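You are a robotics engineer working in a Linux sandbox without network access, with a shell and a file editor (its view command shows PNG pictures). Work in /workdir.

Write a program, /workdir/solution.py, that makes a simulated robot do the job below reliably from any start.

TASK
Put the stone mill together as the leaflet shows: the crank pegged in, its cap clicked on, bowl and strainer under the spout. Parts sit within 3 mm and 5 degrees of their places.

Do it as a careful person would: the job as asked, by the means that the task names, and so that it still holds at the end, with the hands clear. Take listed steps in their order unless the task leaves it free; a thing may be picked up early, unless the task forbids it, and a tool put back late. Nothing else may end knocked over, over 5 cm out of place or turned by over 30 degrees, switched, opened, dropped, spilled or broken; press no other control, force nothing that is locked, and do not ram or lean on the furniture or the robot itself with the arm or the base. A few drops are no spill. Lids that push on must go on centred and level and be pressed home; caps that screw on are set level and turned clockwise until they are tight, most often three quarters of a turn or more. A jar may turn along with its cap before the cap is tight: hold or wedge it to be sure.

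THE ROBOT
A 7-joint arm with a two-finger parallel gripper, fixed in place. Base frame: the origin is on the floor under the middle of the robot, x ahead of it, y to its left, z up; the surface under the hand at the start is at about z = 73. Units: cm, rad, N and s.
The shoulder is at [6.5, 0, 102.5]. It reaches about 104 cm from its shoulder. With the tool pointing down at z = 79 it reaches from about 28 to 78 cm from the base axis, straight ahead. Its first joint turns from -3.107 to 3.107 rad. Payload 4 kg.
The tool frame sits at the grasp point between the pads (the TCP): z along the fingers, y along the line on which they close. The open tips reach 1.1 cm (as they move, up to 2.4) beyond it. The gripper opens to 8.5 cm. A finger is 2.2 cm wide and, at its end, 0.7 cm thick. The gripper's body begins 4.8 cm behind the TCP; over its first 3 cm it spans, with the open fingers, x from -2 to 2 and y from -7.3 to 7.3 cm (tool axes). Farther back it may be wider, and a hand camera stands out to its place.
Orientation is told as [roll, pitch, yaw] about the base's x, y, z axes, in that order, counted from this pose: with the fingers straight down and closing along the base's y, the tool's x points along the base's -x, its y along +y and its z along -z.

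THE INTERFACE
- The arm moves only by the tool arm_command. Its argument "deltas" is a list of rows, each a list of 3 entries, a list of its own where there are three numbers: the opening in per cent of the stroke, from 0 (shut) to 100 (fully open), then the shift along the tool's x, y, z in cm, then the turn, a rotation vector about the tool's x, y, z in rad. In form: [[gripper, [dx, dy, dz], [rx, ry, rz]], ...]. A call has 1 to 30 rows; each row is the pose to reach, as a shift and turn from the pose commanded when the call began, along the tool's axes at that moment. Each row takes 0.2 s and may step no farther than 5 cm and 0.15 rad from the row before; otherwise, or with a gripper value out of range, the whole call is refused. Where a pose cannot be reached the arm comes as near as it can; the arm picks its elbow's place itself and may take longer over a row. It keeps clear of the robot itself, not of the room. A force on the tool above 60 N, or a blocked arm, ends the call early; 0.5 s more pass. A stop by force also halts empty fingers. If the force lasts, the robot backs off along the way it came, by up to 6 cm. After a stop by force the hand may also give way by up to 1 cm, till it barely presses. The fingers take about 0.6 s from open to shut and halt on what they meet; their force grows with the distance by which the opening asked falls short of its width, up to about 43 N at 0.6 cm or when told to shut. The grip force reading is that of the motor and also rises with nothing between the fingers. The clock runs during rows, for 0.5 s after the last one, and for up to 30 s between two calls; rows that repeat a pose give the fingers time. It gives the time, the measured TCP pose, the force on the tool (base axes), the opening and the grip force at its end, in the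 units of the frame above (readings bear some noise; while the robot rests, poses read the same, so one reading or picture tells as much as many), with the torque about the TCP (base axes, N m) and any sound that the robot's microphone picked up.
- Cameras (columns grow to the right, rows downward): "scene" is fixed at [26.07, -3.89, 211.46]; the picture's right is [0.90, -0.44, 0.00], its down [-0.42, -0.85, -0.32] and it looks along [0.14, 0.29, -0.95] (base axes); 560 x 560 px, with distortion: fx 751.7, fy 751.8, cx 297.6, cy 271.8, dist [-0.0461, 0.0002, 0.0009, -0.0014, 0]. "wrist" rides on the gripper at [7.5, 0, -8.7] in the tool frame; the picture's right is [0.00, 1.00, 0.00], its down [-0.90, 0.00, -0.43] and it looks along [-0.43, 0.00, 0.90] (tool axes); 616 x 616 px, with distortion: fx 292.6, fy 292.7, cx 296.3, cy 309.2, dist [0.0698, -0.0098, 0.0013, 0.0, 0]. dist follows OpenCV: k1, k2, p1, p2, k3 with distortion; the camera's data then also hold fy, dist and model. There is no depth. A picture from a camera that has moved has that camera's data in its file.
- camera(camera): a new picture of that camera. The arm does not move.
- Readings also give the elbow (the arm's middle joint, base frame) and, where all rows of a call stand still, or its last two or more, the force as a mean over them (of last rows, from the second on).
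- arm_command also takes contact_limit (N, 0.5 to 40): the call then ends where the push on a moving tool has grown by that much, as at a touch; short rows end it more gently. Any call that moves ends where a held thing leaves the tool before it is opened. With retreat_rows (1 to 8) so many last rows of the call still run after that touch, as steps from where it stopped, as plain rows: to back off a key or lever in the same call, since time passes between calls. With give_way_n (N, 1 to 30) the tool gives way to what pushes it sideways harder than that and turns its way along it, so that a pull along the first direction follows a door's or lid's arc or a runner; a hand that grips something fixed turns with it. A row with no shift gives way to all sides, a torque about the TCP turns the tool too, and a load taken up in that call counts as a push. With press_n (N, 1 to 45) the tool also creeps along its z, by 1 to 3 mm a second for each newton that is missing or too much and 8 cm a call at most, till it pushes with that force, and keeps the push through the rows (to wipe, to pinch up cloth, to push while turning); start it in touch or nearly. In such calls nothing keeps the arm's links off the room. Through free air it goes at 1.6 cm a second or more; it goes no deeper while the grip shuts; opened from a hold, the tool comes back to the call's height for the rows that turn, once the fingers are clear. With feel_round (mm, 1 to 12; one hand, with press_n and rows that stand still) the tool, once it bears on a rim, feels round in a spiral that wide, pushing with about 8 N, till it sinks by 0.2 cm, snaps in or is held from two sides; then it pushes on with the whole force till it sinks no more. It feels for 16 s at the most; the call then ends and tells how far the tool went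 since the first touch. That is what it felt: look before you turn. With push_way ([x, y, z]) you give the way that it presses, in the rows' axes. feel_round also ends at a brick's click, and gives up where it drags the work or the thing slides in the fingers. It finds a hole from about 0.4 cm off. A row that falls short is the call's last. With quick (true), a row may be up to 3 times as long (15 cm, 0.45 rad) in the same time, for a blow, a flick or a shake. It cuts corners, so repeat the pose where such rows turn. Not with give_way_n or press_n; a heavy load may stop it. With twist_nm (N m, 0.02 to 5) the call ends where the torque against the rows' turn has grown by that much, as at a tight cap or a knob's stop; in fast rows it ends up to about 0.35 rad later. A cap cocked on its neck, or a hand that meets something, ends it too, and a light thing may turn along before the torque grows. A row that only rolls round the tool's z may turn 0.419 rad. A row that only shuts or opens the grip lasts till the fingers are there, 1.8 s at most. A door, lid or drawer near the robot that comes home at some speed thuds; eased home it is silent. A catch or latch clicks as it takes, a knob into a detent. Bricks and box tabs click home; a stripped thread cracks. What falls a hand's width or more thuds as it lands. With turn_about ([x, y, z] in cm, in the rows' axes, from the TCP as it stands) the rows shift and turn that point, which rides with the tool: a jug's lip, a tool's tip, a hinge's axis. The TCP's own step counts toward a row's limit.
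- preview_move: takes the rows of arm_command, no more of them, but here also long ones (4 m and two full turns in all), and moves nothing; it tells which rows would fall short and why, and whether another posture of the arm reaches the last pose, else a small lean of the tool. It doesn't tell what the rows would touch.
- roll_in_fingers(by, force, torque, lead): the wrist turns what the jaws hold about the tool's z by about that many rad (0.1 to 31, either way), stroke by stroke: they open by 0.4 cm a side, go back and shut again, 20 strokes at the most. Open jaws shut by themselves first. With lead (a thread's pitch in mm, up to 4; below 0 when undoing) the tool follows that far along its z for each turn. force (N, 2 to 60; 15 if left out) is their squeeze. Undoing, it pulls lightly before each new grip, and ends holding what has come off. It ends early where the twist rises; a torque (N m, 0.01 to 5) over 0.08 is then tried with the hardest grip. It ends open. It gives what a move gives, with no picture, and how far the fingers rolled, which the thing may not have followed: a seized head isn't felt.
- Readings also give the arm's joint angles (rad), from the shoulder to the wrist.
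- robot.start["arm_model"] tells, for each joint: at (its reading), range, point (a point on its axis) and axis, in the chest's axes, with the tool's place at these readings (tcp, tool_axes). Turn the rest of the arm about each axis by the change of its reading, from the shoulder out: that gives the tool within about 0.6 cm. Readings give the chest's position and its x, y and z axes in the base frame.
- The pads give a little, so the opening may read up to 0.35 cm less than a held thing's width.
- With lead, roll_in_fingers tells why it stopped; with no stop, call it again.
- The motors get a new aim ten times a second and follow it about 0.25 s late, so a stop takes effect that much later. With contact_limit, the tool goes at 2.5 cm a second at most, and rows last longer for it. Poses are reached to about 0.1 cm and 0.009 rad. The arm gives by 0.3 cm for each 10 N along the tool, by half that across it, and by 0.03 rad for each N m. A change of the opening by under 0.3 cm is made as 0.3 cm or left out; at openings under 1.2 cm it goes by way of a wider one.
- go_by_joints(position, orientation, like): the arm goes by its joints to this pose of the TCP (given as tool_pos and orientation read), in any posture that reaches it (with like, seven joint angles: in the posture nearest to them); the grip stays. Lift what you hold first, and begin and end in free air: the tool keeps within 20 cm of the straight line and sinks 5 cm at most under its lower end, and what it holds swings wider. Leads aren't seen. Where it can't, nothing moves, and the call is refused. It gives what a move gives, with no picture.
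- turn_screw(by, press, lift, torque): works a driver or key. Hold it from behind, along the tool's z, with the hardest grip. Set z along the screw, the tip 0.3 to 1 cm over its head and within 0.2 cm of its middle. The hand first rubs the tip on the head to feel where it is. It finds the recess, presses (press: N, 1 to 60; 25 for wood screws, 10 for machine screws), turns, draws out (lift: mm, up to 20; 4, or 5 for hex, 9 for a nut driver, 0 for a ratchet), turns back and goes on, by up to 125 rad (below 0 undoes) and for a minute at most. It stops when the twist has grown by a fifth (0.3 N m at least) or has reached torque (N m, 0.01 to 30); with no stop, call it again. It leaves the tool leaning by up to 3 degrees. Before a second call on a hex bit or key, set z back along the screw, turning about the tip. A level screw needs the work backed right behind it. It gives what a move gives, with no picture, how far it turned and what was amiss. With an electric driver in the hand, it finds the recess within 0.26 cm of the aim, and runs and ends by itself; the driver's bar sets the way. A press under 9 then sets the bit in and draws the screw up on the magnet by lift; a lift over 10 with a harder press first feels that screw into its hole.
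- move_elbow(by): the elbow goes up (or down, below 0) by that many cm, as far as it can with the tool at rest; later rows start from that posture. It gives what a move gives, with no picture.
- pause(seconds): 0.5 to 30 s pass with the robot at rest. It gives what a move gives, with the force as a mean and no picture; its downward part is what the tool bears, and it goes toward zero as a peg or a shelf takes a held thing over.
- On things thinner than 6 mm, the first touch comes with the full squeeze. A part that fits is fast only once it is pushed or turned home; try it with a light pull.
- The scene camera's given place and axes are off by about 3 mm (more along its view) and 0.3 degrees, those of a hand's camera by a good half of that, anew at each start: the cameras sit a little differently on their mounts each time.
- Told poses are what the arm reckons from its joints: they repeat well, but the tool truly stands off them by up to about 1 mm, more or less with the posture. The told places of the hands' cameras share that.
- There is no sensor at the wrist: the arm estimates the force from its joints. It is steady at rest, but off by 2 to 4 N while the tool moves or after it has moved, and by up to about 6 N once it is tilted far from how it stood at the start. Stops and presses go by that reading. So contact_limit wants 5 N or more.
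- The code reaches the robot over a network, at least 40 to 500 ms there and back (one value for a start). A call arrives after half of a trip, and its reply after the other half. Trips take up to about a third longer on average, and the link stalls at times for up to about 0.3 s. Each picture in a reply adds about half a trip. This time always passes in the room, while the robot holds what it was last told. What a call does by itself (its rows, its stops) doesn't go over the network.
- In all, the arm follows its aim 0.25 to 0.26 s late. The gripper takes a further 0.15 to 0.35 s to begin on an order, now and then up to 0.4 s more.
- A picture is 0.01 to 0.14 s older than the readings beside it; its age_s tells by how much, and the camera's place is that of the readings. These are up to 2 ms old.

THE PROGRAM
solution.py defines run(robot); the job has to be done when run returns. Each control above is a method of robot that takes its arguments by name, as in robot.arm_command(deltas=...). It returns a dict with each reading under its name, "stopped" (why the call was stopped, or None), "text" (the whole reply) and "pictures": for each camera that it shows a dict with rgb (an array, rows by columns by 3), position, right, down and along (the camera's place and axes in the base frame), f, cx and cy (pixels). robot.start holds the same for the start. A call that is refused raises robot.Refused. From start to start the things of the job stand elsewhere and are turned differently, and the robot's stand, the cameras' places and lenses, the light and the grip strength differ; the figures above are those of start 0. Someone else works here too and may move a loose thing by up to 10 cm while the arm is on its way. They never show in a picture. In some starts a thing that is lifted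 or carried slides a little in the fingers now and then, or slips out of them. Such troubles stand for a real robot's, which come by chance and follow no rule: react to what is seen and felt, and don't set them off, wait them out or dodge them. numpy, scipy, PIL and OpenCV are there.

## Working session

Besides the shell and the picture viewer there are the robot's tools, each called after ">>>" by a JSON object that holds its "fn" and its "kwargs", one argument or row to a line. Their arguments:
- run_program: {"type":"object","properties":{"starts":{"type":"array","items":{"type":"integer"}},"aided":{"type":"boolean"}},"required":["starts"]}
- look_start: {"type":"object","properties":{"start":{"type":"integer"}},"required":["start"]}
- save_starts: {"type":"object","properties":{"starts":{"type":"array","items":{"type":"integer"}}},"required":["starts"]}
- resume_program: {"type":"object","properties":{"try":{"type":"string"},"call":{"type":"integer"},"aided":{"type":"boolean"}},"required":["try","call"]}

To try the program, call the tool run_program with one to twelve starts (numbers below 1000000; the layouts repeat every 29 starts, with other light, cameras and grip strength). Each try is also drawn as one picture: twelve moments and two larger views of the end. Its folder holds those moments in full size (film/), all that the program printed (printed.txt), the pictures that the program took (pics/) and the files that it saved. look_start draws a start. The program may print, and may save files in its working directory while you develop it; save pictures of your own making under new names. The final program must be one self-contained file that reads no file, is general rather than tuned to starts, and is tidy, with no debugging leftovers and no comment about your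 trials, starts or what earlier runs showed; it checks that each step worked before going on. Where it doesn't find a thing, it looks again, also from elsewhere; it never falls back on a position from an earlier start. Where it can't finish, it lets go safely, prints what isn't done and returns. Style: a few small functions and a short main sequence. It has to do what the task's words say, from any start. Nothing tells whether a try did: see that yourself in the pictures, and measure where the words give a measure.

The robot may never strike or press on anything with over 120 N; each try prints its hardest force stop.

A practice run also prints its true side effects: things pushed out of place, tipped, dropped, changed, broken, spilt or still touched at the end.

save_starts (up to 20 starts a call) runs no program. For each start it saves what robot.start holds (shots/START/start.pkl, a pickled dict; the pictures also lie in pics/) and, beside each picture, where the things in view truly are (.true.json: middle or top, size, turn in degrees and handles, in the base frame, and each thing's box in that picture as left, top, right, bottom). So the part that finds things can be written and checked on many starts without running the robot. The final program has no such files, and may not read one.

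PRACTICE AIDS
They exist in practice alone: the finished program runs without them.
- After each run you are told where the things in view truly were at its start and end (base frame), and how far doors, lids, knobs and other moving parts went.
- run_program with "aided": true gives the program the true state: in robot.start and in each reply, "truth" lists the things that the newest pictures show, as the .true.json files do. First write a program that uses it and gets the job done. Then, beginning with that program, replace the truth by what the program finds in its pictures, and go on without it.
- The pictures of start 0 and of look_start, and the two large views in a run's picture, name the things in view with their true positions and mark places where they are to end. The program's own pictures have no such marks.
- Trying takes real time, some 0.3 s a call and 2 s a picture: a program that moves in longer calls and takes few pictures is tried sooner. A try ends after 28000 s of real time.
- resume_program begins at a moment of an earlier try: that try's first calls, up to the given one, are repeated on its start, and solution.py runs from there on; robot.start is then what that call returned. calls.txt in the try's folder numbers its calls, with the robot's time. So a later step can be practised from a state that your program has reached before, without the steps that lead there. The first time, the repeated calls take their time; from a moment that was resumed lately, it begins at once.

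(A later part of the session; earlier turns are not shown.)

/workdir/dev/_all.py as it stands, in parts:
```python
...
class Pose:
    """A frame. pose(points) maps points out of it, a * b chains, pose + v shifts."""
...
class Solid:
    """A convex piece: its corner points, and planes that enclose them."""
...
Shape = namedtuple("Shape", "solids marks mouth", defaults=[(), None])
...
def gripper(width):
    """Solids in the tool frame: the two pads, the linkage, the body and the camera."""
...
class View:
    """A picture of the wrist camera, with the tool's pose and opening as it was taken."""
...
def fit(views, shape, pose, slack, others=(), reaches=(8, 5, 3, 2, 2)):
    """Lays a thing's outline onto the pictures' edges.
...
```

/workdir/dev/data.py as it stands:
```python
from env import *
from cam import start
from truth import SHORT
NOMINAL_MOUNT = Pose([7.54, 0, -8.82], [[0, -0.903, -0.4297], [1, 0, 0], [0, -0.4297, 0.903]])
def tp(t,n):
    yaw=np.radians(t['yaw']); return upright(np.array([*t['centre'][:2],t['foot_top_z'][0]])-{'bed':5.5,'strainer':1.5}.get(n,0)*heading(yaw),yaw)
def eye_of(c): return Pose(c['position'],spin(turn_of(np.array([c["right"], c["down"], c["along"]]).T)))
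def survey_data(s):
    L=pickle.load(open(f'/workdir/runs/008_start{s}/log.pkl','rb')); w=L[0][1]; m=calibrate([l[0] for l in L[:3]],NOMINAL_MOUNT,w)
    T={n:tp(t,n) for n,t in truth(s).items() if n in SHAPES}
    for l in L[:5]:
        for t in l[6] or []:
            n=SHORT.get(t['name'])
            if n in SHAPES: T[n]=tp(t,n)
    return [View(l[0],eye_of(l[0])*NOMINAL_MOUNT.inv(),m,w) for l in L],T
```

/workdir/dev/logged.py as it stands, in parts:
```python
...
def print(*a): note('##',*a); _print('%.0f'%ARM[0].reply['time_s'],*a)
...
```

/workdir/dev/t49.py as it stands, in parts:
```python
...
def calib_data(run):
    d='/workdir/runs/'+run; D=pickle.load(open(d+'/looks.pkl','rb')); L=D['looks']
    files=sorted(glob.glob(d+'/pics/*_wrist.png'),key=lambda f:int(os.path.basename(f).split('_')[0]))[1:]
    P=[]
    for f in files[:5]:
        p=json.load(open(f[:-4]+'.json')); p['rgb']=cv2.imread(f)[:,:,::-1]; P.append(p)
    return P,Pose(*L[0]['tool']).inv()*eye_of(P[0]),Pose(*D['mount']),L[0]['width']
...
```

```bash
cd /workdir; cat src/g_steps.py
```

```text
# ---------------------------------------------------------------- looking round

BED_TOP = TABLE + 12  # The empty hand travels over this level, as things may have been moved.


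def travel(arm, bench, goal, name=None):
    """Goes to the goal over everything, with the named part in the fingers if there is one."""
    points = list(gripper_points(round(arm.width if arm.held else arm.opening, 1)))
    if arm.held:
        points.append(arm.held(corners(name)[::3]))
    relief = bench.relief(without=name) if arm.held else bench.relief(floor=BED_TOP)
    for leg in legs(route(bench, relief, arm.pose, goal, np.vstack(points), 1.2 if name == "stone" else 3.0)):
        if not arm.follow(leg):
            raise Trouble("the arm was stopped on its way")
        arm.raise_elbow()


def clear_of(relief, tool, margin, room):
    """The tool pose, raised till the open hand has this much room over everything."""
    return within_reach(tool + UP * max(0, relief.sunk(tool(np.vstack(gripper_points(OPEN))), margin) + room))


def overhead(arm, bench, azimuth, radius, z):
    """The tool pose in which the wrist camera looks straight down from about this place."""
    spot = SHOULDER * X + np.clip(radius, 32, 72) * heading(min(azimuth, MAST_AZIMUTH)) + UP * z
    along = bench.table.R @ Y * np.sign(bench.table.inv()(spot)[1])
    spot -= along * max(0, 17 - bench.inboard(spot))
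    tool = hand([0, 0, 0], to_polar(Pose(spot))[1], np.radians(25))
    return clear_of(bench.relief(), tool + (spot - tool(arm.mount.p)), 2.0, 5)


def look_from(arm, bench, places, name=None):
    views = []
    for place in places:
        travel(arm, bench, overhead(arm, bench, *place), name)
        views.append(arm.look())
    return views


def untwist(arm, bench):
    """Eases a wrist that is bent to its end, and swings a flipped one back, high over the middle of the table."""
    if arm.reply["joint angles"][5] > 2.02:
        radius, azimuth, z, _, _, twist = to_polar(arm.pose)
        arm.line(from_polar(radius, azimuth, z + 5, 0, 0, twist), contact_limit=12)
    for radius, lean in ((46, 0.8), (48, 0.6), (50, 0.8)):
        if arm.twisted():
            azimuth = min(bench.azimuth, MAST_AZIMUTH - 0.5)
            with suppress(Trouble, arm.robot.Refused):
                travel(arm, bench, from_polar(radius, azimuth, TABLE + 37, 0, -lean, to_polar(arm.pose)[5]))
            if arm.pose.p[2] > TABLE + 33:
                with suppress(arm.robot.Refused):
                    arm.swing(from_polar(radius, azimuth, TABLE + 37, 0, -lean, 0))


def survey_places(bench, round_number):
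    """Camera places over the whole work area; they differ from round to round."""
    turn, out = 0.2 * np.sin(2 * round_number), 6 * (round_number % 3)
    return [(bench.azimuth + turn + aside, radius + out, 117) for aside, radius in
            ((0, 36), (0.5, 36), (-0.6, 36), (-0.35, 58), (0.3, 58))]


def places_round(point):
    radius, azimuth = to_polar(Pose(point))[:2]
    azimuth = min(azimuth, MAST_AZIMUTH - 8 / radius)
    return [(azimuth + aside / radius, radius + out, TABLE + 37) for aside, out in ((-8, -10), (0, 2), (8, -10))]


def shots_from(arm, bench, places):
    """A picture and the tool's pose at each of these places, or as near to it as the arm gets."""
    for place in places:
        with suppress(Trouble):
            travel(arm, bench, overhead(arm, bench, *place))
        yield arm.picture(), arm.pose


def survey(arm, bench):
    """Finds the table, the wrist camera's true place and every thing of the job."""
    def viewed(shots):
        return [View(picture, tool, arm.mount, arm.width) for picture, tool in shots]

    eye = eye_of(arm.robot.start["pictures"]["scene"])
    bench.azimuth = to_polar(eye * Pose(UP * (TABLE - eye.p[2]) / eye.R[2, 2]))[1] + 0.1
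    places = survey_places(bench, 0)
    if (excess := to_polar(arm.pose)[1] - MAST_AZIMUTH + 0.2) > 0:
        arm.follow([arm.pose.turned(-UP * angle, SHOULDER) for angle in np.linspace(0, excess, 14)])
    with suppress(arm.robot.Refused):
        arm.swing(overhead(arm, bench, *places[0]))
    shots = list(shots_from(arm, bench, places[:3]))
    arm.mount = calibrate([picture for picture, _ in shots], arm.mount, arm.width)
    views = viewed(shots)
    bench.table, bench.half_length = find_table(views)
    for number, least in enumerate((LIKELY, FAIR, FOUND, FOUND)):
        views += viewed(shots_from(arm, bench, survey_places(bench, number) if number else places[3:]))
        if not (missing := detect_all(bench, views, least)):
            break
    else:
        raise Failure("these were not found: " + ", ".join(missing))
    bench.site = bench.poses["bed"]
    bench.ground = map_clutter(bench, views)


def search(arm, bench, name, holding=None):
    """Finds a thing again: round where it last was, then ever more widely. Returns the views taken."""
    near, views = bench.poses[name](middle(name)), []
    for number, places in enumerate([places_round(near)] + [survey_places(bench, k) for k in range(3)]):
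        views += look_from(arm, bench, places, holding)
        match = detect(bench, views, name, *((near, 22) if number == 0 else ()))
        if name in PART and PART[name].parent in bench.mounted:
            placed = in_place(bench, views, PART[name])
            match = placed if placed.score > max(match.score, FAIR) else match
        if match.score > (LIKELY, FAIR, FOUND, FOUND)[number]:
            bench.move(name, match.pose)
            bench.site = match.pose if name == "bed" else bench.site
            bench.lost.discard(name)
            return views
    raise Failure(f"the {name} was not found again")


# ---------------------------------------------------------------- measuring at close range

# How far each part of the mill may be shifted and turned from its seat.
PLAY = {"bed": [0.15, 0.15, 0.06, 0.001, 0.001, 0.005], "stone": [0.12, 0.12, 0.005, 0.001, 0.001, 0.05],
        "crank": [0.15, 0.15, 0.02, 0.005, 0.005, 0.02], "spindle": [0.08, 0.08, 0.03, 0.01, 0.01, 0],
        "bush": [0.07, 0.07, 0.03, 0, 0, 0], "bowl": [0.15, 0.15, 0.03, 0, 0, 0]}

# The misfit up to which a part counts as seated, where it is not the usual one.
LIMITS = {"crank": (0.18, 0.3, 0.075), "bowl": (0.2, 0.3, 0.04), "strainer": (0.2, 0.4, 0.075)}


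def measure_mill(bench, views, name):
    """Measures the bed and each part on it up to the named one. Tells whether that one was seen."""
    if name != "bed":
        measure_mill(bench, views, PART[name].parent)
    starts = [bench.site if name == "bed" else bench.place_of(PART[name])]
    if name == "stone":
        last, centred = bench.poses[name], starts[0].p
        starts = [upright(p, last.yaw) for p in ([*last.p[:2], centred[2]], centred)]
    reaches = (4, 3, 2, 2) if name == "bed" else (8, 5, 3, 2, 2)
    match = best_of(judge(views, name, start, bench.solids(without=name), PLAY[name], reaches) for start in starts)
    if match.score > FOUND:
        bench.move(name, match.pose)
    return match.score > FOUND


def measure_held(arm, bench, view, part):
    """Measures how the part sits in the fingers. It is taken to have slid only if edges and colour both say so."""
    pads, others = view.tool(UP * (tip_reach(part.width) - 1)), bench.solids(without=part.name)
    x, y, z = view.tool.R.T

    def attempt(shift, turn):
        pose = (view.tool * arm.held).turned(turn * y, pads) + shift
        slack = [np.r_[move, 0, 0, 0] for move in (0.15 * x, 0.05 * y, 0.15 * z)]
        slack += [np.r_[np.cross(axis, pose.p - pads), axis] for axis in (0.01 * x, 0.04 * y, 0.01 * z)]
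        return Match(*fit([view], SHAPES[part.name], pose, slack, others))

    def with_colour(edges):
        return Match(edges.pose, edges.score * colour_match([view], part.name, edges.pose, others))

    unmoved = attempt(0 * z, 0)
    match = with_colour(unmoved)
    if match.score < LIKELY:
        moved = (attempt(along * z + across * x, turn) for along, across, turn in
                 ((0.5, 0, 0), (1, 0, 0), (-0.5, 0, 0), (0, 0.5, 0), (0, -0.5, 0),
                  (0, 0, 0.15), (0, 0, -0.15), (0.3, 0, 0.3), (0.3, 0, -0.3)))
        slid = best_of(with_colour(edges) for edges in moved if edges.score > unmoved.score)
        match = slid if slid.score > 1.2 * match.score + 0.05 else match
    if match.score > ABSENT:
        arm.held = view.tool.inv() * match.pose
    bench.poses[part.name] = view.tool * arm.held
    return match.score > ABSENT


def bush_is_empty(bench, views):
    """Whether bronze shows where the pin would hide it."""
    axis = bench.place_of(PART["pin"])(UP * np.linspace(2.6, 4.2, 17)[:, None])
    return any(np.sort(lookup(view.chances["bronze"], view.project(axis))[0])[-4] > 0.8 for view in views)


def in_place(bench, views, part):
    """Fits a part in its place, which it may fall short of."""
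    measure_mill(bench, views, part.parent)
    place = bench.place_of(part)
    if part.name == "pin" and bush_is_empty(bench, views):
        return Match(place, 0.0)
    if part.name == "stone":
        place = upright(place.p, bench.poses["stone"].yaw)
    way, tilt = place.R @ part.way, 0.04 if part.name in DISHES else 0.01
    slack = [np.r_[move, 0, 0, 0] for move in (0.08 * X, 0.08 * Y, 0.04 * UP, 0.3 * way)]
    slack += [np.r_[0, 0, 0, turn] for turn in (tilt * X, tilt * Y, 0.03 * UP)]
    return first_or_best((judge(views, part.name, place + shift, bench.solids(without=part.name), slack)
                          for shift in [0 * way, -0.6 * way, *ring(0.2, 0, count=4)]), CERTAIN)


def misfit(bench, part):
    """How far a part is short of its place, beside it, and tilted or turned from it."""
    place = bench.place_of(part)
    off = place.inv() * turned_like(part.name, bench.poses[part.name], place)
    return -off.p @ part.way, np.linalg.norm(np.cross(off.p, part.way)), np.linalg.norm(turn_of(off.R))


def entered(bench, part):
    short, beside, _ = misfit(bench, part)
    return short < part.depth - 0.3 and beside < 0.4 and bench.poses[part.name].R[2, 2] ** 2 > 0.98


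def seated(arm, bench, part):
    if part.name == "cap":
        return arm.clicked
    return np.less(misfit(bench, part), LIMITS.get(part.name, (0.28, 0.3, 0.075))).all()


def review(arm, bench):
    """Looks at the mill from three sides, and strikes off the parts that have left their places."""
    views = look_from(arm, bench, places_round(bench.poses["bed"](5 * X)))
    for name, later in UNSECURED.items():
        secured = later in bench.mounted or later and later not in bench.lost and entered(bench, PART[later])
        if name in bench.mounted and not secured:
            match = in_place(bench, views, PART[name])
            bench.move(name, match.pose)
            if match.score < ABSENT:
                bench.lost.add(name)
            if name in bench.lost or not seated(arm, bench, PART[name]):
                bench.mounted.remove(name)


# ---------------------------------------------------------------- handling parts

def make_plan(bench, part):
    relief = bench.relief(without=part.name)
    plan = plan_mounting(bench, relief, part)
    if part.name == "stone" and not entered(bench, part):
        lifting = overload(plan.pose * plan.grasp) + 1 if plan.pose else np.inf
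        if lifting > DRAGGING + 1:
            plan = cheapest([plan._replace(cost=lifting), plan_hooking(bench, relief, part)])
    elif plan.cost == np.inf and part.waist:
        plan = plan_righting(bench, relief, part)
    if plan.cost == np.inf and not entered(bench, part):
        plan = plan_sliding(bench, relief, part)
    if plan.cost == np.inf:
        raise Trouble("the fingers cannot get at it")
    return plan


def over(plan, name, room):
    """The plan's grasp, raised till the finger tips are this far above the part."""
    tool = plan.pose * plan.grasp
    tips = tool(gripper_points(round(plan.width, 1))[0])[:, 2].min()
    return within_reach(tool + UP * (plan.pose(corners(name))[:, 2].max() + room - tips))


def hover(arm, bench, plan, name):
    """Brings the open hand close over a part and returns its view. From higher up it first checks the things around."""
    low = clear_of(bench.relief(), over(plan, name, 2.5), 0.75, 1)
    travel(arm, bench, clear_of(bench.relief(floor=BED_TOP), low, 0.75, CLEARANCE))
    view = arm.look()
    take_stock(bench, [view], but=name)
    if bench.lost:
        raise Trouble("these have been moved: " + ", ".join(bench.lost))
    if arm.pose.p[2] < low.p[2] + 1:
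        return view
    if not arm.line(low, contact_limit=12):
        raise Trouble("the hand met something")
    return arm.look()


def approach(arm, bench, part):
    """Hovers over the part, measures it, and returns the plan for it as it lies."""
    for _ in range(3):
        plan = make_plan(bench, part)
        views = [hover(arm, bench, plan, part.name)]
        match = first_or_best((refit(bench, views, part.name, plan.pose + shift, 0.5)
                               for shift in [0 * UP, *ring(0.8, 0, count=6)]), LIKELY)
        if match.score < LIKELY:
            match = best_of([match, detect(bench, views, part.name, plan.pose(middle(part.name)), 3)])
        if match.score < FOUND:
            bench.decoys[part.name].append(plan.pose)
            raise Trouble("it is not where it was")
        pose = bench.poses[part.name] = turned_like(part.name, match.pose, plan.pose)
        if apart(part.name, pose, plan.pose) < 0.8:
            return plan._replace(pose=pose)
    raise Trouble("it could not be measured")


def lower_onto(arm, plan, name, shift):
    """Brings the open fingers down round the part. Returns how far above the planned grasp they stopped.

    The stone's feed hole leaves the finger little room, so there it is also tried a little to each side.
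    """
    arm.grip(opening_for(plan.width))
    for aside in (0, 0.14, -0.14, 0.28, -0.28) if name == "stone" else (0,):
        goal = plan.pose * plan.grasp * Pose(aside * X) + shift
        above = over(plan, name, 0.6) * Pose(aside * X) + shift
        if not arm.follow(between(arm.pose, above, 1.0) + between(above, goal, 0.4), contact_limit=10):
            arm.line(arm.pose + UP * 0.15)
        if (short := arm.pose.p[2] - goal.p[2]) < (1.0 if name == "stone" else 0.5):
            return short
    raise Trouble("the fingers met something")


def take(arm, bench, part, plan):
    """Grips the part. On the stone, the inner finger goes down the middle of the feed hole."""
    goal, shift = plan.pose * plan.grasp, np.zeros(3)
    if part.name == "stone":
        shift = plan.pose.R @ X * np.sign(plan.grasp.p[0]) * ((opening_for(part.width) - part.width) / 2 - 0.13)
    goal += UP * lower_onto(arm, plan, part.name, shift)
    arm.opening = 0
    arm.line(goal)
    arm.grip(0)
    if abs(arm.width - plan.width) > 0.5:
        bench.decoys[part.name].append(plan.pose)
        raise Trouble("the fingers did not close on it")
    arm.held = Pose([*goal.p[:2], arm.pose.p[2]], goal.R).inv() * plan.pose


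def release(arm, bench, part):
    """Opens the fingers a little, lifts them off the part, and then opens them wide."""
    if arm.held:
        bench.move(part.name, arm.pose * arm.held)
    arm.grip(arm.width + (0.4 if part.name == "stone" else 1.4))
    arm.line(clear_of(bench.relief(without=part.name), arm.pose + UP * 5, 0.75, 1))
    arm.grip(OPEN)


def slide(arm, bench, part, plan):
    """Draws a part over the table, with open fingers hooked behind it or with shut ones pressed on it."""
    lower_onto(arm, plan, part.name, 0 * UP)
    if plan.width:
        arm.line(arm.pose + (plan.shift + 1.4 * unit(plan.shift)), 0.4, contact_limit=30)
        arm.line(arm.pose + -unit(plan.shift))
    else:
        arm.press(-UP, 8)
        arm.press(-UP, 20 if part.name == "stone" else 8, between(arm.pose, arm.pose + plan.shift, 0.4))
        arm.line(arm.pose + UP, 0.3)
    bench.poses[part.name] = plan.pose + plan.shift
    release(arm, bench, part)


def set_down(arm, bench, part, target):
    travel(arm, bench, target * arm.held.inv() + UP * 2, part.name)
    measure_held(arm, bench, arm.look(), part)
    goal = target * arm.held.inv()
    arm.line(goal + UP * 0.5)
    arm.line(goal + UP * -0.25, 0.1, contact_limit=5)
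    release(arm, bench, part)
    bench.poses[part.name] = target


def standing_off(bench, part, gap):
    """The shift from a part's place to where it is this far from going in. Bowl and strainer clear the spout."""
    outward = bench.poses["bed"].R @ X * (2 + gap) * (part.name in DISHES)
    return outward - bench.poses[part.parent].R @ part.way * (part.depth + gap)


def carry_to_mill(arm, bench, part):
    """Brings the held part near its place. Tells whether the mill is seen where it was."""
    place = best_place(bench, bench.relief(without=part.name), part, arm.held.inv())
    if not place.pose:
        raise Trouble("it cannot go in as it is held")
    gap = 4 if part.name == "cap" else 2
    travel(arm, bench, place.pose * arm.held.inv() + standing_off(bench, part, gap), part.name)
    bench.poses[part.name] = arm.pose * arm.held
    return measure_mill(bench, [arm.look()], "bed")


def aim(arm, bench, part):
    """Measures the held part and the mill. Returns the tool pose at which the part is in its place."""
    view = arm.look()
    if not measure_held(arm, bench, view, part):
        raise Trouble("it is not in the fingers as it should be")
    measure_mill(bench, [view], part.parent)
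    pose, place = bench.poses[part.name], bench.place_of(part)
    if part.name in ROUND + ("stone",):
        place = place * upright([0, 0, 0], (place.inv() * pose).yaw)
    return (place * SAG.inv() if part.name == "crank" else place) * arm.held.inv()


def push_in(arm, bench, part, goal):
    """Pushes the held part toward its place and tells whether it got there. The crank is rocked so as not to jam."""
    way = bench.poses[part.parent].R @ part.way
    arm.line(goal + way * 0.3, 0.15, contact_limit=5 if part.name in DISHES else 8)
    short = (goal.p - arm.pose.p) @ way
    if part.name == "crank" and short < part.depth - 0.5:
        crank = arm.pose * arm.held
        arm.press(way, 12, [arm.pose.turned(0.03 * np.sin(2 * phase) * crank.R @ Y, crank([2.5, 0, 1]))
                            for phase in np.linspace(0, 2 * np.pi, 17)])
    elif short > 0.3 and part.name not in DISHES + ("cap",):
        arm.press(way, 12)
    measure_held(arm, bench, arm.look(), part)
    return misfit(bench, part)[0] < 0.45 or seated(arm, bench, part)


def steer_stone(arm, bench):
    """Turns and shifts the held stone on its pin till it is centred, with its socket away from the spout.

    It is swayed to and fro meanwhile, so that friction does not hold it back.
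    """
    for _ in range(3):
        bench.move("stone", arm.pose * arm.held)
        measure_mill(bench, [arm.look()], "stone")
        pose, place = bench.poses["stone"], bench.place_of(PART["stone"])
        arm.held = arm.pose.inv() * pose
        angle, shift = free_turn(bench, arm.pose, arm.width, wrap(place.yaw - pose.yaw)), (place.p - pose.p) * (X + Y)
        if abs(angle) < 0.01 and np.linalg.norm(shift) < 0.08:
            return
        turns = np.r_[np.linspace(0, angle, int(abs(angle) / 0.07) + 2), angle + 0.04 * np.sin(around(12)), angle]
        arm.follow([arm.pose.turned(UP * turn, pose.p) + shift for turn in turns])


def click_cap(arm):
    """Presses the cap ever harder until it is heard to snap on, or the crank gives way. Then eases off."""
    start = arm.pose
    for force in (13, 17, 22, 28):
        if not arm.clicked and start.p[2] - arm.pose.p[2] < 0.8:
            arm.press(-UP, force)
    arm.press(-UP, 3)


def draw_back(arm, bench, part, goal):
    """Draws the held part away from its place, in which it is with the tool at the goal."""
    way = bench.poses[part.parent].R @ part.way
    arm.line(goal + way * -(part.depth + 0.4), 0.5)
    arm.line(goal + standing_off(bench, part, 0.5 if part.name in DISHES else 1.4), 0.5)


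def insert(arm, bench, part):
    """Carries the held part to the mill and puts it in. Where it meets a rim, it is tried a little to each side."""
    if not carry_to_mill(arm, bench, part):
        measure_mill(bench, search(arm, bench, "bed", part.name), part.parent)
        carry_to_mill(arm, bench, part)
    for ahead, aside in 0.13 * np.array([(0, 0), (1, 0), (-1, 0), (0, 1), (0, -1), (2, 0), (-2, 0)]):
        for _ in range(4):
            before, goal = arm.pose, aim(arm, bench, part)
            arm.line(within_reach(goal + standing_off(bench, part, 0.5)))
            if np.linalg.norm(arm.pose.p - before.p) < 0.2:
                break
        way = bench.poses[part.parent].R @ part.way
        goal += ahead * np.cross(way, goal.R @ Y) + aside * goal.R @ Y
        arm.line(goal + way * -(part.depth + 0.4))
        if push_in(arm, bench, part, goal):
            return
        draw_back(arm, bench, part, goal)
    raise Trouble("it does not go in")


def handle(arm, bench, part):
    """Does the next thing that brings a part nearer to its place."""
    plan = approach(arm, bench, part)
    if plan.shift is not None:
        return slide(arm, bench, part, plan)
    take(arm, bench, part, plan)
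    if plan.target:
        return set_down(arm, bench, part, plan.target)
    if entered(bench, part):
        push_in(arm, bench, part, aim(arm, bench, part))
    else:
        if part.name in DISHES and misfit(bench, part)[1] < 3:
            draw_back(arm, bench, part, arm.pose + UP * -misfit(bench, part)[0].clip(0, part.depth))
        arm.line(within_reach(arm.pose + UP * 2.5), 0.6)
        insert(arm, bench, part)
    if part.name == "stone":
        steer_stone(arm, bench)
    if part.name == "cap":
        click_cap(arm)
    release(arm, bench, part)
    match = in_place(bench, [arm.look()], part)
    if match.score < FOUND:
        raise Trouble("it is not in its place")
    bench.poses[part.name] = match.pose


def let_go(arm, bench, part):
    """Frees the hand; a part that is not yet on the mill is first set down, in an open place if that can be."""
    if arm.held:
        bench.poses[part.name] = arm.pose * arm.held
    if arm.held and not arm.slipped() and not entered(bench, part):
        relief = bench.relief(without=part.name)
        holding = [Plan(0, None, arm.held.inv(), arm.width)]
        plan = cheapest(ways_down(bench, relief, holding, resting_poses(part.name)[:1],
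                                  free_spots(bench, relief, arm.pose.p)))
        with suppress(Trouble, arm.robot.Refused):
            if plan.target:
                return set_down(arm, bench, part, plan.target)
            arm.line(arm.pose + UP * (TABLE + 2 - arm.pose.p[2]), contact_limit=5)
    release(arm, bench, part)


def centre_stone(arm, bench):
    """Work on the crank shifts and turns the stone within its play. This sets it right again."""
    for _ in range(3):
        with suppress(Trouble):
            measure_mill(bench, look_from(arm, bench, places_round(bench.poses["bed"](-3 * X))), "crank")
            _, beside, angle = misfit(bench, STONE_BY_RIM)
            if beside < 0.12 and angle < 0.014:
                return
            crank = bench.poses["bed"].inv() * bench.poses["crank"]
            travel(arm, bench, over(make_plan(bench, STONE_BY_RIM), "stone", 2.5))
            measure_mill(bench, [arm.look()], "stone")
            bench.move("crank", bench.poses["bed"] * crank)
            take(arm, bench, STONE_BY_RIM, make_plan(bench, STONE_BY_RIM))
            steer_stone(arm, bench)
        release(arm, bench, STONE_BY_RIM)


# ---------------------------------------------------------------- the job

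MOST_STEPS = 20


def advance(arm, bench, part):
    """Does the next step for this part: finding again what is lost, or handling it."""
    untwist(arm, bench)
    arm.clicked &= part.name == "cap"
    if arm.clicked:
        bench.lost.discard("cap")
    if bench.lost:
        name = min(bench.lost, key=THINGS.index)
        take_stock(bench, search(arm, bench, name), but=name)
        if not bench.lost and len(bench.mounted) > 1:
            review(arm, bench)
        return
    if not seated(arm, bench, part):
        handle(arm, bench, part)
    if seated(arm, bench, part):
        bench.mounted.add(part.name)
        if part.name == "cap":
            centre_stone(arm, bench)
        if not bench.to_do():
            review(arm, bench)


def assemble(arm, bench):
    """Mounts the parts in their order. After a trouble the hand is freed and the part is looked for anew."""
    steps = Counter()
    while bench.to_do():
        part = bench.to_do()[0]
        steps[part.name] += 1
        if steps[part.name] > MOST_STEPS:
            raise Failure(f"the {part.name} could not be put in its place")
        try:
            advance(arm, bench, part)
        except (Trouble, arm.robot.Refused) as trouble:
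            print(f"{part.name}: {trouble}")
            let_go(arm, bench, part)
            bench.lost.add(part.name)


def run(robot):
    arm, bench = Arm(robot), Bench()
    try:
        survey(arm, bench)
        assemble(arm, bench)
        print("The mill is put together.")
    except (Failure, robot.Refused) as failure:
        if arm.held:
            let_go(arm, bench, bench.to_do()[0])
        print(f"Stopped, as {failure}. Not done: {', '.join(part.name for part in bench.to_do())}.")
```

```bash
cd /workdir; cat dev/snap.py dev/logged.py; ls runs/039_start100 runs/044_start135; ls runs/039_start100/pics | head -8
```

```text
from data import *
def snap(run,t=None):
    """(bench, views up to time t, last look record)"""
    D=pickle.load(open(f'/workdir/runs/{run}/looks.pkl','rb')); files=sorted(glob.glob(f'/workdir/runs/{run}/pics/*_wrist.png'),key=lambda f:int(os.path.basename(f).split('_')[0]))[1:]
    L=[(l,f) for l,f in zip(D['looks'],files) if t is None or l['t']<=t+.6]
    b=Bench(); b.table=Pose(*D['table']); b.half_length=D['half']; b.azimuth=D['azimuth']; b.ground=D['ground'].astype('f4'); l=L[-1][0]
    b.poses={n:Pose(*p) for n,p in l['poses'].items()}; b.mounted|=set(l.get('seats',())); b.site=Pose(*l['site']) if 'site' in l else b.poses.get('bed')
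    def view(k):
        l,f=L[k]; d=json.load(open(f[:-4]+'.json')); d['rgb']=cv2.imread(f)[:,:,::-1]
        return View(d,Pose(*l['tool']),Pose(*D['mount']),l['width'])
    return b,view,l


import time as _time
SHORT={'mill bed':'bed','bronze bush':'bush','pivot pin':'pin','upper millstone':'stone','crank arm':'crank','locking peg':'peg','crank spindle':'spindle','crank grip':'grip','bean hopper':'hopper','soy milk bowl':'bowl','strainer':'strainer','spindle cap':'cap','peg block':'block'}
LIMIT=1100; TRACE=[]; LOG=[]; IMS=[]; TRUE={}; ARM=[]; VIEWS=[]
def note(*a): LOG.append('%5.0f '%(ARM[0].reply['time_s'] if ARM else 0)+' '.join(('%.2f'%x if isinstance(x,float) else str(x)) for x in a))
def terr(n,pose):
    t=TRUE.get(n)
    if not t or pose is None: return ''
    return 'err %s tilt %d'%(pose(middle(n))-t['centre'],t['tilt'])+(' yaw %.0f'%np.degrees(wrap(pose.yaw-np.radians(t['yaw']))) if n not in ROUND else '')
KNOWN=('time_s','tool_pos','orientation','ft_force','ft_torque','grip_width','gripper_force','joint angles','elbow','chest position','chest axes',"joints allow a turn about the tool's z of",'truth','mean force','stops so far')
_note=Arm.note
def anote(self,reply):
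    ARM[:]=[self]; self.reply=reply
    odd=[re.sub(r'(\d\.\d\d)\d+',r'\1',l)[:150] for l in reply['text'].split('\n') if l and not l.startswith(KNOWN) and 'picture' not in l and '.png' not in l]
    odd=[l.replace('the force on the tool changed by as much as was asked','contact').split('; the commanded')[0] for l in odd]
    if odd and reply['time_s']>0: note('    !',odd,'F',np.array(reply['ft_force']),'z %.1f'%reply['tool_pos'][2],'w',reply['grip_width'])
    TRACE.append('%d %.1f %s F %s T %s w %.2f %s'%(len(TRACE),reply['time_s'],np.array(reply['tool_pos']),np.array(reply['ft_force']),np.array(reply['ft_torque']),reply['grip_width'],odd or '')+' q %s'%np.array(reply['joint angles']))
    if reply['time_s']>LIMIT: raise Failure('dev time limit')
    _note(self,reply)
Arm.note=anote
class Spy:
    def __init__(s,r): s.r=r
    def __getattr__(s,k): return getattr(s.r,k)
    def camera(s,**k):
        reply=s.r.camera(**k)
        for t in reply.get('truth') or []:
            if t['name'] in SHORT: TRUE[SHORT[t['name']]]=t
        return reply
def wrapfn(name,after):
    f=globals()[name]
    def g(*a,**k):
        r=f(*a,**k); after(r,*a,**k); return r
    globals()[name]=g
def pic(view,n,pose,bench,label):
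    if pose is not None: IMS.append(show(view,SHAPES[n],pose,220,bench.solids(without=n),'%s %s %.0f'%(label,n,ARM[0].reply['time_s'])))
LAST={}
wrapfn('colour_match',lambda r,views,n,*a,**k: LAST.__setitem__('c',r))
wrapfn('judge',lambda r,views,n,*a,**k: LAST.__setitem__(n,max(r.score,LAST.get(n,0))))
def score(n): return 's%.2f'%LAST.pop(n,-1)
def nearest(views,pose): return min(views,key=lambda v:np.linalg.norm(v.project(pose.p)-[300,220]))
def a_detect(r,bench,views,n,*a,**k):
    LAST.clear()
    if r.score<.6 or len(views)!=5 or r.pose.tilt>.05: note('detect',n,r.pose,r.score,terr(n,r.pose)); r.pose and pic(nearest(views,r.pose),n,r.pose,bench,'det')
wrapfn('detect',a_detect)
def a_refit(r,bench,views,n,pose,shift):
    if not STOCK and len(views)==1 and shift==.5 and (r.score>.45 or LAST.get('v') is not views): LAST.clear(); LAST['v']=views; note('  hover',n,r.pose,r.score,'moved %.2f'%apart(n,pose,r.pose),terr(n,r.pose)); pic(views[0],n,r.pose,bench,'hov')
wrapfn('refit',a_refit)
STOCK=[]; _stock=take_stock
def take_stock(bench,views,but=None):
    STOCK.append(1); _stock(bench,views,but); STOCK.clear(); LAST.clear()
    if bench.lost: note('  stock: lost',[(n,terr(n,bench.poses[n])) for n in bench.lost])
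wrapfn('make_plan',lambda r,bench,part: note('plan',part.name,r.cost,'lean %.0f'%np.degrees(np.pi-(r.pose*r.grasp).tilt),'w',r.width,'target',r.target,'shift',r.shift,'q',np.array(ARM[0].reply['joint angles'])))
def a_take(r,arm,bench,part,plan): note('  took',part.name,'w',arm.width,'short %.2f'%(arm.pose.p-(plan.pose*plan.grasp).p)[2]); LAST['held']=arm.held
wrapfn('take',a_take)
def a_held(r,arm,bench,view,part):
    d=LAST.get('held',arm.held); LAST['held']=arm.held; n=part.name
    note('  held',n,score('c'),'slid',arm.held(UP*part.tips)-d(UP*part.tips),np.degrees(turn_of(arm.held.R@d.R.T)).round(1),'misfit',np.array(misfit(bench,part)) if part.parent in bench.poses else '',terr(n,bench.poses[n])); pic(view,n,bench.poses[n],bench,'held')
wrapfn('measure_held',a_held)
MILL=[]
def a_mill(r,bench,view,n): MILL.append(n+' '+score(n)+(' '+terr(n,bench.poses[n]) if TRUE else ''))
wrapfn('measure_mill',a_mill)
_aim=aim
def aim(*a):
    try: return _aim(*a)
    finally: note('    mill',' | '.join(MILL)); MILL.clear()
wrapfn('push_in',lambda r,arm,bench,part,goal: note('  pushed',part.name,r,'left %.2f'%((goal.p-arm.pose.p)@bench.poses[part.parent].R@part.way),'F',np.array(arm.reply['ft_force'])))
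def a_place(r,bench,views,part):
    n=part.name; old=bench.poses[n]; bench.poses[n]=r.pose; note('  in_place',n,r.score,'misfit',np.array(misfit(bench,part)),terr(n,r.pose),' | '.join(MILL)); bench.poses[n]=old; MILL.clear(); LAST.clear(); pic(nearest(views,r.pose),n,r.pose,bench,'in')
wrapfn('in_place',a_place)
wrapfn('review',lambda r,arm,bench: note('  reviewed; to do',[p.name for p in bench.to_do()][:3],bench.lost))
wrapfn('click_cap',lambda r,arm: note('  clicked',arm.clicked))
_swing=Arm.swing
def aswing(self,goal):
    q=self.reply['joint angles']
    try: _swing(self,goal)
    except Exception as e: note('  swing refused',str(e)[:200]); raise
    note('  swing',np.array(q),np.array(self.reply['joint angles']))
Arm.swing=aswing
_raise=Arm.raise_elbow
def araise(self):
    q=self.reply['joint angles']; p=self.pose; _raise(self)
    if q is not self.reply['joint angles']: note('  elbow',np.array(q),np.array(self.reply['joint angles']),self.pose.p-p.p)
Arm.raise_elbow=araise
def rel():
    if not TRUE: return ''
    b=TRUE['bed']; y=np.radians(b['yaw']); o=upright(np.array(b['centre'])-5.5*heading(y),y).inv()
    return 'true %s y%.0f pin t%d'%(o(TRUE['stone']['centre'])[:2],np.degrees(wrap(np.radians(TRUE['stone']['yaw'])-y)),min(TRUE['pin']['tilt'],180-TRUE['pin']['tilt']))
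def a_steer(r,arm,bench): note('  steered',np.array(misfit(bench,PART['stone'])),rel(),' | '.join(MILL)); MILL.clear()
wrapfn('steer_stone',a_steer); wrapfn('centre_stone',a_steer)
import pickle as _pickle
BENCH=[]; LOOKS=[]
_binit=Bench.__init__
def binit(self): _binit(self); BENCH[:]=[self]
Bench.__init__=binit
def flat(p): return p and (p.p,p.R)
_picture=Arm.picture
def apicture(self):
    r=_picture(self); b=BENCH[0]
    LOOKS.append(dict(t=self.reply['time_s'],tool=flat(self.pose),width=self.width,held=flat(self.held),poses={n:flat(p) for n,p in b.poses.items()},seats=[p.name for p in PARTS if p.name in b.mounted],site=flat(b.site),true=dict(TRUE)))
    return r
Arm.picture=apicture
_print=print
def print(*a): note('##',*a); _print('%.0f'%ARM[0].reply['time_s'],*a)
_run=run
def run(robot):
    t0=_time.process_time()
    try: _run(Spy(robot))
    finally:
        note('cpu',_time.process_time()-t0)
        b=BENCH[0]; _pickle.dump(dict(looks=LOOKS,mount=flat(ARM[0].mount),table=flat(b.table),half=b.half_length,azimuth=b.azimuth,ground=b.ground.astype('f2'),poses={n:flat(p) for n,p in b.poses.items()}),open('looks.pkl','wb'))
        open('trace.txt','w').write('\n'.join(TRACE)+'\n')
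        open('log.txt','w').write('\n'.join(LOG)+'\n')
        for k in range(0,len(IMS),40): cv2.imwrite('dbg%d.png'%(k//40),tile(IMS[k:k+40],8))
runs/039_start100:
calls.txt
film
film.png
pics
printed.txt
solution.py

runs/044_start135:
calls.txt
dbg0.png
dbg1.png
film
film.png
log.txt
looks.pkl
pics
printed.txt
solution.py
trace.txt
000_scene.json
000_scene.png
000_wrist.json
000_wrist.png
004_wrist.json
004_wrist.png
007_wrist.json
007_wrist.png
```

```bash
cd /workdir; nproc; cat > dev/t50.py <<'EOF'
from t49 import *
import multiprocessing as mp, itertools
def runs():
    seen={}
    for d in sorted(glob.glob('/workdir/runs/*_start*')):
        if os.path.exists(d+'/looks.pkl') and len(glob.glob(d+'/pics/*_wrist.png'))>8 and os.path.exists(d+'/pics/000_scene.png'):
            seen.setdefault(d.split('start')[1],[]).append(os.path.basename(d))
    return [v[-1] for v in seen.values()]
def padviews(pictures,mount,width):
    views = [View(picture, Pose(), mount, width) for picture in pictures]
    for view in views:
        view.blinds = [(Solid([[x, side * (width / 2 + y), z] for x in (-wide, wide) for y in (near, 2) for z in span]),
                        Pose()) for side in (-1, 1)
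                       for wide, near, span in ((1.2, 0.6, (0.1, -3)), (1.3, -0.1, (-2.4, -4)))]
    return views
SL=[0.3, 0.3, 0.4, 0.003, 0.003, 0.003]
def one(run):
    try: P,told,m,w=calib_data(run)
    except Exception as e: return run+' '+str(e)
    if w<8.3: return run+' narrow'
    V=padviews(P[:3],told,w); S=Shape(gripper(w)[:2])
    p0,s0=fit(V,S,Pose(),SL)
    res=[fit(V,S,Pose(sh),SL) for sh in itertools.product((-.3,0,.3),(-.35,0,.35),(-.3,0,.3))]
    res.sort(key=lambda r:-r[1])
    far=[r for r in res if np.linalg.norm(r[0].p-res[0][0].p)>.1]
    return '%s now %s s%.2f | best %s s%.2f n%d d %.2f | next %s'%(run,p0.p,s0,res[0][0].p,res[0][1],27-len(far),np.linalg.norm(p0.p-res[0][0].p),far and '%s s%.2f'%(far[0][0].p,far[0][1]))
if __name__=='__main__':
    with mp.Pool(4) as p:
        for r in p.imap(one,runs()): print(r,flush=True)
EOF
cd dev; OMP_NUM_THREADS=1 timeout 560 python3 t50.py
```

```text
2
018_start31 now [-0.09 -0.23  0.38] s1.00 | best [-0.09 -0.23  0.38] s1.00 n11 d 0.00 | next [-0.09 -0.22  0.25] s0.80
018_start34 now [ 0.15 -0.14 -0.06] s0.98 | best [ 0.15 -0.14 -0.06] s0.98 n12 d 0.00 | next [-0.27  0.07  0.54] s0.63
018_start38 now [-0.16 -0.08  0.11] s0.99 | best [-0.16 -0.08  0.11] s0.99 n11 d 0.00 | next [-0.59  0.13  0.7 ] s0.62
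021_start58 now [-0.28 -0.22  0.08] s0.93 | best [-0.28 -0.22  0.08] s0.93 n14 d 0.00 | next [ 0.01 -0.06 -0.31] s0.52
022_start62 now [ 0.19 -0.02 -0.3 ] s0.99 | best [ 0.19 -0.02 -0.3 ] s0.99 n9 d 0.00 | next [-0.23  0.2   0.26] s0.60
022_start64 now [ 0.06 -0.12 -0.37] s0.99 | best [ 0.06 -0.12 -0.37] s0.99 n12 d 0.00 | next [-0.36  0.09  0.17] s0.61
022_start65 now [-0.24  0.01 -0.34] s0.96 | best [-0.24  0.02 -0.34] s0.96 n11 d 0.00 | next [-0.68  0.24  0.22] s0.61
019_start66 now [-0.26 -0.06  0.04] s1.00 | best [-0.26 -0.06  0.04] s1.00 n11 d 0.00 | next [-0.71  0.18  0.64] s0.61
019_start68 now [-0.15  0.18  0.04] s0.99 | best [-0.15  0.18  0.04] s0.99 n14 d 0.00 | next [ 0.12  0.31 -0.33] s0.50
024_start13 now [ 0.01 -0.07  0.03] s0.98 | best [ 0.01 -0.07  0.03] s0.98 n11 d 0.00 | next [-0.41  0.15  0.62] s0.63
025_start40 now [ 0.27  0.12 -0.28] s0.99 | best [ 0.27  0.12 -0.29] s0.99 n11 d 0.00 | next [-0.14 -0.09  0.27] s0.63
025_start42 now [-0.28 -0.01  0.17] s1.00 | best [-0.28 -0.01  0.17] s1.00 n9 d 0.00 | next [-0.21  0.03  0.07] s0.66
025_start43 now [ 0.18 -0.25 -0.41] s1.00 | best [ 0.18 -0.25 -0.41] s1.00 n11 d 0.00 | next [ 0.18 -0.25  0.29] s0.61
026_start44 now [ 0.08 -0.22 -0.06] s0.97 | best [ 0.08 -0.22 -0.06] s0.97 n9 d 0.00 | next [ 0.02 -0.17 -0.2 ] s0.55
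025_start45 now [-0.08  0.23 -0.13] s0.98 | best [-0.08  0.23 -0.13] s0.98 n13 d 0.00 | next [ 0.14  0.06 -0.47] s0.51
025_start46 now [ 0.06 -0.22  0.12] s0.99 | best [ 0.06 -0.22  0.12] s0.99 n11 d 0.00 | next [-0.09 -0.13  0.34] s0.68
026_start47 now [-0.03 -0.02 -0.27] s1.00 | best [-0.04 -0.02 -0.27] s1.00 n9 d 0.00 | next [-0.46  0.21  0.3 ] s0.64
025_start48 now [ 0.3   0.08 -0.03] s0.99 | best [ 0.3   0.08 -0.03] s0.99 n9 d 0.00 | next [-0.11  0.3   0.55] s0.61
026_start49 now [ 0.06 -0.1  -0.3 ] s0.98 | best [ 0.06 -0.1  -0.3 ] s0.98 n12 d 0.00 | next [-0.36  0.12  0.29] s0.63
026_start50 now [-0.33 -0.09  0.1 ] s0.99 | best [-0.33 -0.09  0.1 ] s0.99 n12 d 0.00 | next [-0.12  0.05 -0.23] s0.61
026_start51 now [-0.09  0.14  0.05] s0.98 | best [-0.09  0.14  0.05] s0.98 n13 d 0.00 | next [-0.54  0.38  0.62] s0.59
026_start52 now [-0.06 -0.05 -0.  ] s1.00 | best [-0.06 -0.05 -0.  ] s1.00 n12 d 0.00 | next [-0.49  0.18  0.61] s0.63
029_start53 now [-0.33  0.    0.07] s0.99 | best [-0.33  0.    0.07] s0.99 n12 d 0.00 | next [-0.77  0.23  0.64] s0.61
029_start54 now [ 0.18  0.   -0.33] s0.98 | best [ 0.18  0.   -0.33] s0.99 n9 d 0.00 | next [-0.23  0.23  0.24] s0.64
031_start55 now [-0.02  0.06 -0.12] s1.00 | best [-0.02  0.06 -0.12] s1.00 n10 d 0.00 | next [-0.44  0.29  0.46] s0.65
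031_start56 now [ 0.06 -0.14  0.24] s0.97 | best [ 0.06 -0.14  0.24] s0.97 n12 d 0.00 | next [-0.38  0.07  0.77] s0.56
031_start57 now [ 0.02  0.1  -0.02] s1.00 | best [ 0.02  0.1  -0.02] s1.00 n13 d 0.00 | next [-0.41  0.32  0.54] s0.67
031_start59 now [ 0.02 -0.15 -0.03] s0.96 | best [ 0.02 -0.15 -0.03] s0.97 n12 d 0.00 | next [-0.41  0.07  0.55] s0.59
031_start60 now [0.11 0.14 0.25] s0.99 | best [0.11 0.14 0.25] s0.99 n11 d 0.00 | next [ 0.11  0.14 -0.14] s0.72
031_start61 now [ 0.   -0.08 -0.28] s0.99 | best [ 0.   -0.08 -0.28] s0.99 n12 d 0.00 | next [-0.44  0.14  0.3 ] s0.62
032_start63 now [ 0.31 -0.01 -0.3 ] s0.98 | best [ 0.31 -0.01 -0.3 ] s0.98 n9 d 0.00 | next [-0.1   0.22  0.26] s0.60
032_start67 now [ 0.01 -0.06 -0.26] s0.92 | best [ 0.01 -0.06 -0.26] s0.92 n10 d 0.00 | next [-0.43  0.16  0.33] s0.57
032_start69 now [ 0.19 -0.13 -0.45] s0.99 | best [ 0.19 -0.13 -0.45] s0.99 n8 d 0.00 | next [ 0.19 -0.13 -0.01] s0.68
032_start70 now [ 0.09 -0.16 -0.19] s1.00 | best [ 0.09 -0.16 -0.19] s1.00 n12 d 0.00 | next [-0.34  0.06  0.38] s0.64
032_start95 now [ 0.17  0.03 -0.28] s0.99 | best [ 0.17  0.03 -0.28] s0.99 n9 d 0.00 | next [-0.25  0.26  0.3 ] s0.65
032_start97 now [ 0.14  0.08 -0.2 ] s0.99 | best [ 0.14  0.08 -0.2 ] s0.99 n10 d 0.00 | next [-0.28  0.31  0.37] s0.60
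034_start71 now [0.06 0.06 0.05] s0.99 | best [0.06 0.05 0.05] s0.99 n9 d 0.00 | next [-0.37  0.28  0.67] s0.63
034_start72 now [-0.05  0.01  0.01] s0.99 | best [-0.05  0.01  0.01] s0.99 n9 d 0.00 | next [-0.47  0.23  0.59] s0.60
034_start73 now [-0.01 -0.22  0.25] s0.99 | best [-0.01 -0.22  0.25] s0.99 n13 d 0.00 | next [-0.1  -0.16  0.08] s0.59
034_start74 now [ 0.19 -0.13 -0.21] s0.99 | best [ 0.19 -0.13 -0.21] s0.99 n10 d 0.00 | next [-0.24  0.09  0.36] s0.67
034_start75 now [ 0.    0.02 -0.06] s0.99 | best [ 0.    0.02 -0.06] s0.99 n9 d 0.00 | next [-0.42  0.24  0.51] s0.62
034_start76 now [-0.06 -0.03 -0.15] s1.00 | best [-0.06 -0.03 -0.15] s1.00 n10 d 0.00 | next [-0.49  0.2   0.44] s0.66
034_start77 now [ 0.05 -0.12 -0.25] s1.00 | best [ 0.05 -0.12 -0.25] s1.00 n12 d 0.00 | next [-0.38  0.1   0.33] s0.67
034_start78 now [ 0.18 -0.11 -0.02] s0.98 | best [ 0.18 -0.11 -0.02] s0.98 n11 d 0.00 | next [-0.23  0.11  0.56] s0.59
038_start79 now [-0.12  0.11 -0.31] s0.99 | best [-0.12  0.11 -0.31] s0.99 n11 d 0.00 | next [-0.56  0.35  0.26] s0.61
038_start80 now [ 0.04 -0.16 -0.37] s0.99 | best [ 0.04 -0.16 -0.37] s0.99 n10 d 0.00 | next [-0.38  0.06  0.18] s0.62
038_start81 now [-0.2   0.05  0.05] s0.99 | best [-0.2   0.05  0.05] s0.99 n13 d 0.00 | next [-0.65  0.28  0.64] s0.59
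038_start82 now [ 0.1  -0.1   0.19] s0.99 | best [ 0.1  -0.1   0.18] s0.99 n10 d 0.00 | next [ 0.34 -0.24 -0.18] s0.62
038_start83 now [0.06 0.09 0.41] s0.98 | best [0.06 0.09 0.41] s0.98 n10 d 0.00 | next [ 0.06  0.1  -0.09] s0.73
038_start84 now [ 0.06 -0.05 -0.06] s1.00 | best [ 0.06 -0.05 -0.06] s1.00 n10 d 0.00 | next [-0.37  0.17  0.51] s0.62
038_start85 now [-0.16 -0.07  0.02] s0.98 | best [-0.16 -0.07  0.02] s0.98 n11 d 0.00 | next [-0.6   0.15  0.57] s0.59
038_start86 now [ 0.12  0.06 -0.23] s1.00 | best [ 0.12  0.06 -0.23] s1.00 n9 d 0.00 | next [-0.3   0.28  0.34] s0.66
038_start87 now [-0.19 -0.07  0.1 ] s1.00 | best [-0.19 -0.07  0.1 ] s1.00 n11 d 0.00 | next [-0.63  0.15  0.67] s0.62
038_start91 now [-0.04 -0.1  -0.21] s0.99 | best [-0.04 -0.1  -0.21] s0.99 n12 d 0.00 | next [-0.47  0.12  0.38] s0.62
038_start93 now [ 0.1   0.11 -0.27] s1.00 | best [ 0.1   0.11 -0.27] s1.00 n10 d 0.00 | next [-0.32  0.34  0.28] s0.61
038_start94 now [-0.06 -0.06 -0.02] s0.98 | best [-0.06 -0.06 -0.02] s0.98 n13 d 0.00 | next [-0.48  0.16  0.53] s0.64
042_start112 now [ 0.14  0.18 -0.24] s0.98 | best [ 0.14  0.18 -0.24] s0.98 n13 d 0.00 | next [-0.29  0.42  0.36] s0.66
041_start113 now [ 0.33 -0.03 -0.21] s0.99 | best [ 0.33 -0.03 -0.21] s1.00 n8 d 0.00 | next [-0.07  0.19  0.35] s0.61
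041_start114 now [ 0.02  0.21 -0.16] s0.97 | best [ 0.02  0.21 -0.16] s0.97 n11 d 0.00 | next [-0.42  0.44  0.4 ] s0.64
042_start115 now [ 0.02  0.18 -0.08] s0.99 | best [ 0.02  0.18 -0.08] s0.99 n11 d 0.00 | next [-0.39 -0.02  0.48] s0.60
041_start116 now [0.18 0.   0.  ] s0.98 | best [0.18 0.   0.  ] s0.98 n9 d 0.00 | next [-0.24  0.22  0.54] s0.59
042_start117 now [0.03 0.13 0.15] s0.98 | best [0.03 0.13 0.15] s0.98 n12 d 0.00 | next [-0.41  0.33  0.55] s0.59
041_start118 now [0.13 0.13 0.06] s0.98 | best [0.13 0.13 0.06] s0.98 n13 d 0.00 | next [-0.3   0.36  0.64] s0.60
041_start119 now [ 0.04 -0.06  0.02] s0.98 | best [ 0.04 -0.06  0.02] s0.98 n10 d 0.00 | next [-0.39  0.17  0.59] s0.62
041_start120 now [ 0.18  0.18 -0.23] s0.98 | best [ 0.18  0.18 -0.23] s0.98 n13 d 0.00 | next [-0.24  0.42  0.33] s0.61
041_start121 now [ 0.05 -0.12 -0.12] s0.98 | best [ 0.05 -0.12 -0.12] s0.99 n13 d 0.00 | next [-0.37  0.1   0.46] s0.60
041_start122 now [-0.    0.13  0.1 ] s0.99 | best [-0.    0.13  0.1 ] s0.99 n11 d 0.00 | next [-0.43  0.36  0.65] s0.59
042_start123 now [ 0.33  0.1  -0.4 ] s0.98 | best [ 0.33  0.1  -0.4 ] s0.98 n9 d 0.00 | next [0.33 0.1  0.2 ] s0.66
042_start124 now [-0.03 -0.12 -0.06] s0.95 | best [-0.03 -0.12 -0.06] s0.95 n12 d 0.00 | next [-0.48  0.1   0.56] s0.61
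042_start125 now [0.17 0.05 0.08] s0.99 | best [0.17 0.05 0.08] s0.99 n9 d 0.00 | next [-0.26  0.28  0.66] s0.61
042_start126 now [ 0.05 -0.09 -0.19] s0.99 | best [ 0.05 -0.09 -0.19] s0.99 n12 d 0.00 | next [-0.38  0.12  0.37] s0.60
042_start127 now [-0.1  -0.28  0.12] s0.99 | best [-0.1  -0.28  0.12] s0.99 n14 d 0.00 | next [-0.19 -0.21 -0.09] s0.56
044_start128 now [-0.13  0.07 -0.01] s0.98 | best [-0.13  0.07 -0.01] s0.98 n9 d 0.00 | next [-0.57  0.29  0.57] s0.63
044_start129 now [ 0.16  0.16 -0.32] s0.99 | best [ 0.16  0.16 -0.32] s0.99 n12 d 0.00 | next [-0.26  0.39  0.23] s0.60
044_start130 now [ 0.22 -0.07 -0.18] s1.00 | best [ 0.22 -0.07 -0.18] s1.00 n11 d 0.00 | next [-0.21  0.14  0.37] s0.61
044_start131 now [ 0.07  0.01 -0.07] s0.99 | best [ 0.07  0.01 -0.07] s0.99 n9 d 0.00 | next [-0.36  0.24  0.49] s0.61
044_start132 now [ 0.06  0.15 -0.27] s0.99 | best [ 0.06  0.15 -0.27] s0.99 n12 d 0.00 | next [-0.37  0.38  0.29] s0.59
044_start133 now [0.24 0.07 0.01] s0.99 | best [0.24 0.07 0.01] s0.99 n9 d 0.00 | next [-0.18 -0.15  0.59] s0.60
044_start134 now [0.   0.07 0.08] s0.99 | best [0.   0.07 0.08] s0.99 n10 d 0.00 | next [-0.42  0.3   0.68] s0.68
044_start135 now [-0.04 -0.24 -0.33] s0.66 | best [ 0.04 -0.28 -0.44] s0.98 n9 d 0.14 | next [-0.13 -0.19 -0.2 ] s0.67
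044_start136 now [ 0.1  -0.07  0.04] s0.56 | best [ 0.29 -0.2  -0.25] s0.99 n8 d 0.37 | next [-0.1   0.01  0.29] s0.58
044_start137 now [-0.02  0.01  0.05] s0.96 | best [-0.02  0.01  0.05] s0.97 n9 d 0.00 | next [-0.46  0.21  0.49] s0.62
044_start138 now [-0.15  0.12  0.03] s0.99 | best [-0.15  0.12  0.03] s0.99 n11 d 0.00 | next [-0.59  0.34  0.62] s0.62
044_start139 now [-0.02 -0.08 -0.12] s0.99 | best [-0.02 -0.08 -0.12] s0.99 n13 d 0.00 | next [-0.44 -0.3   0.45] s0.58
```

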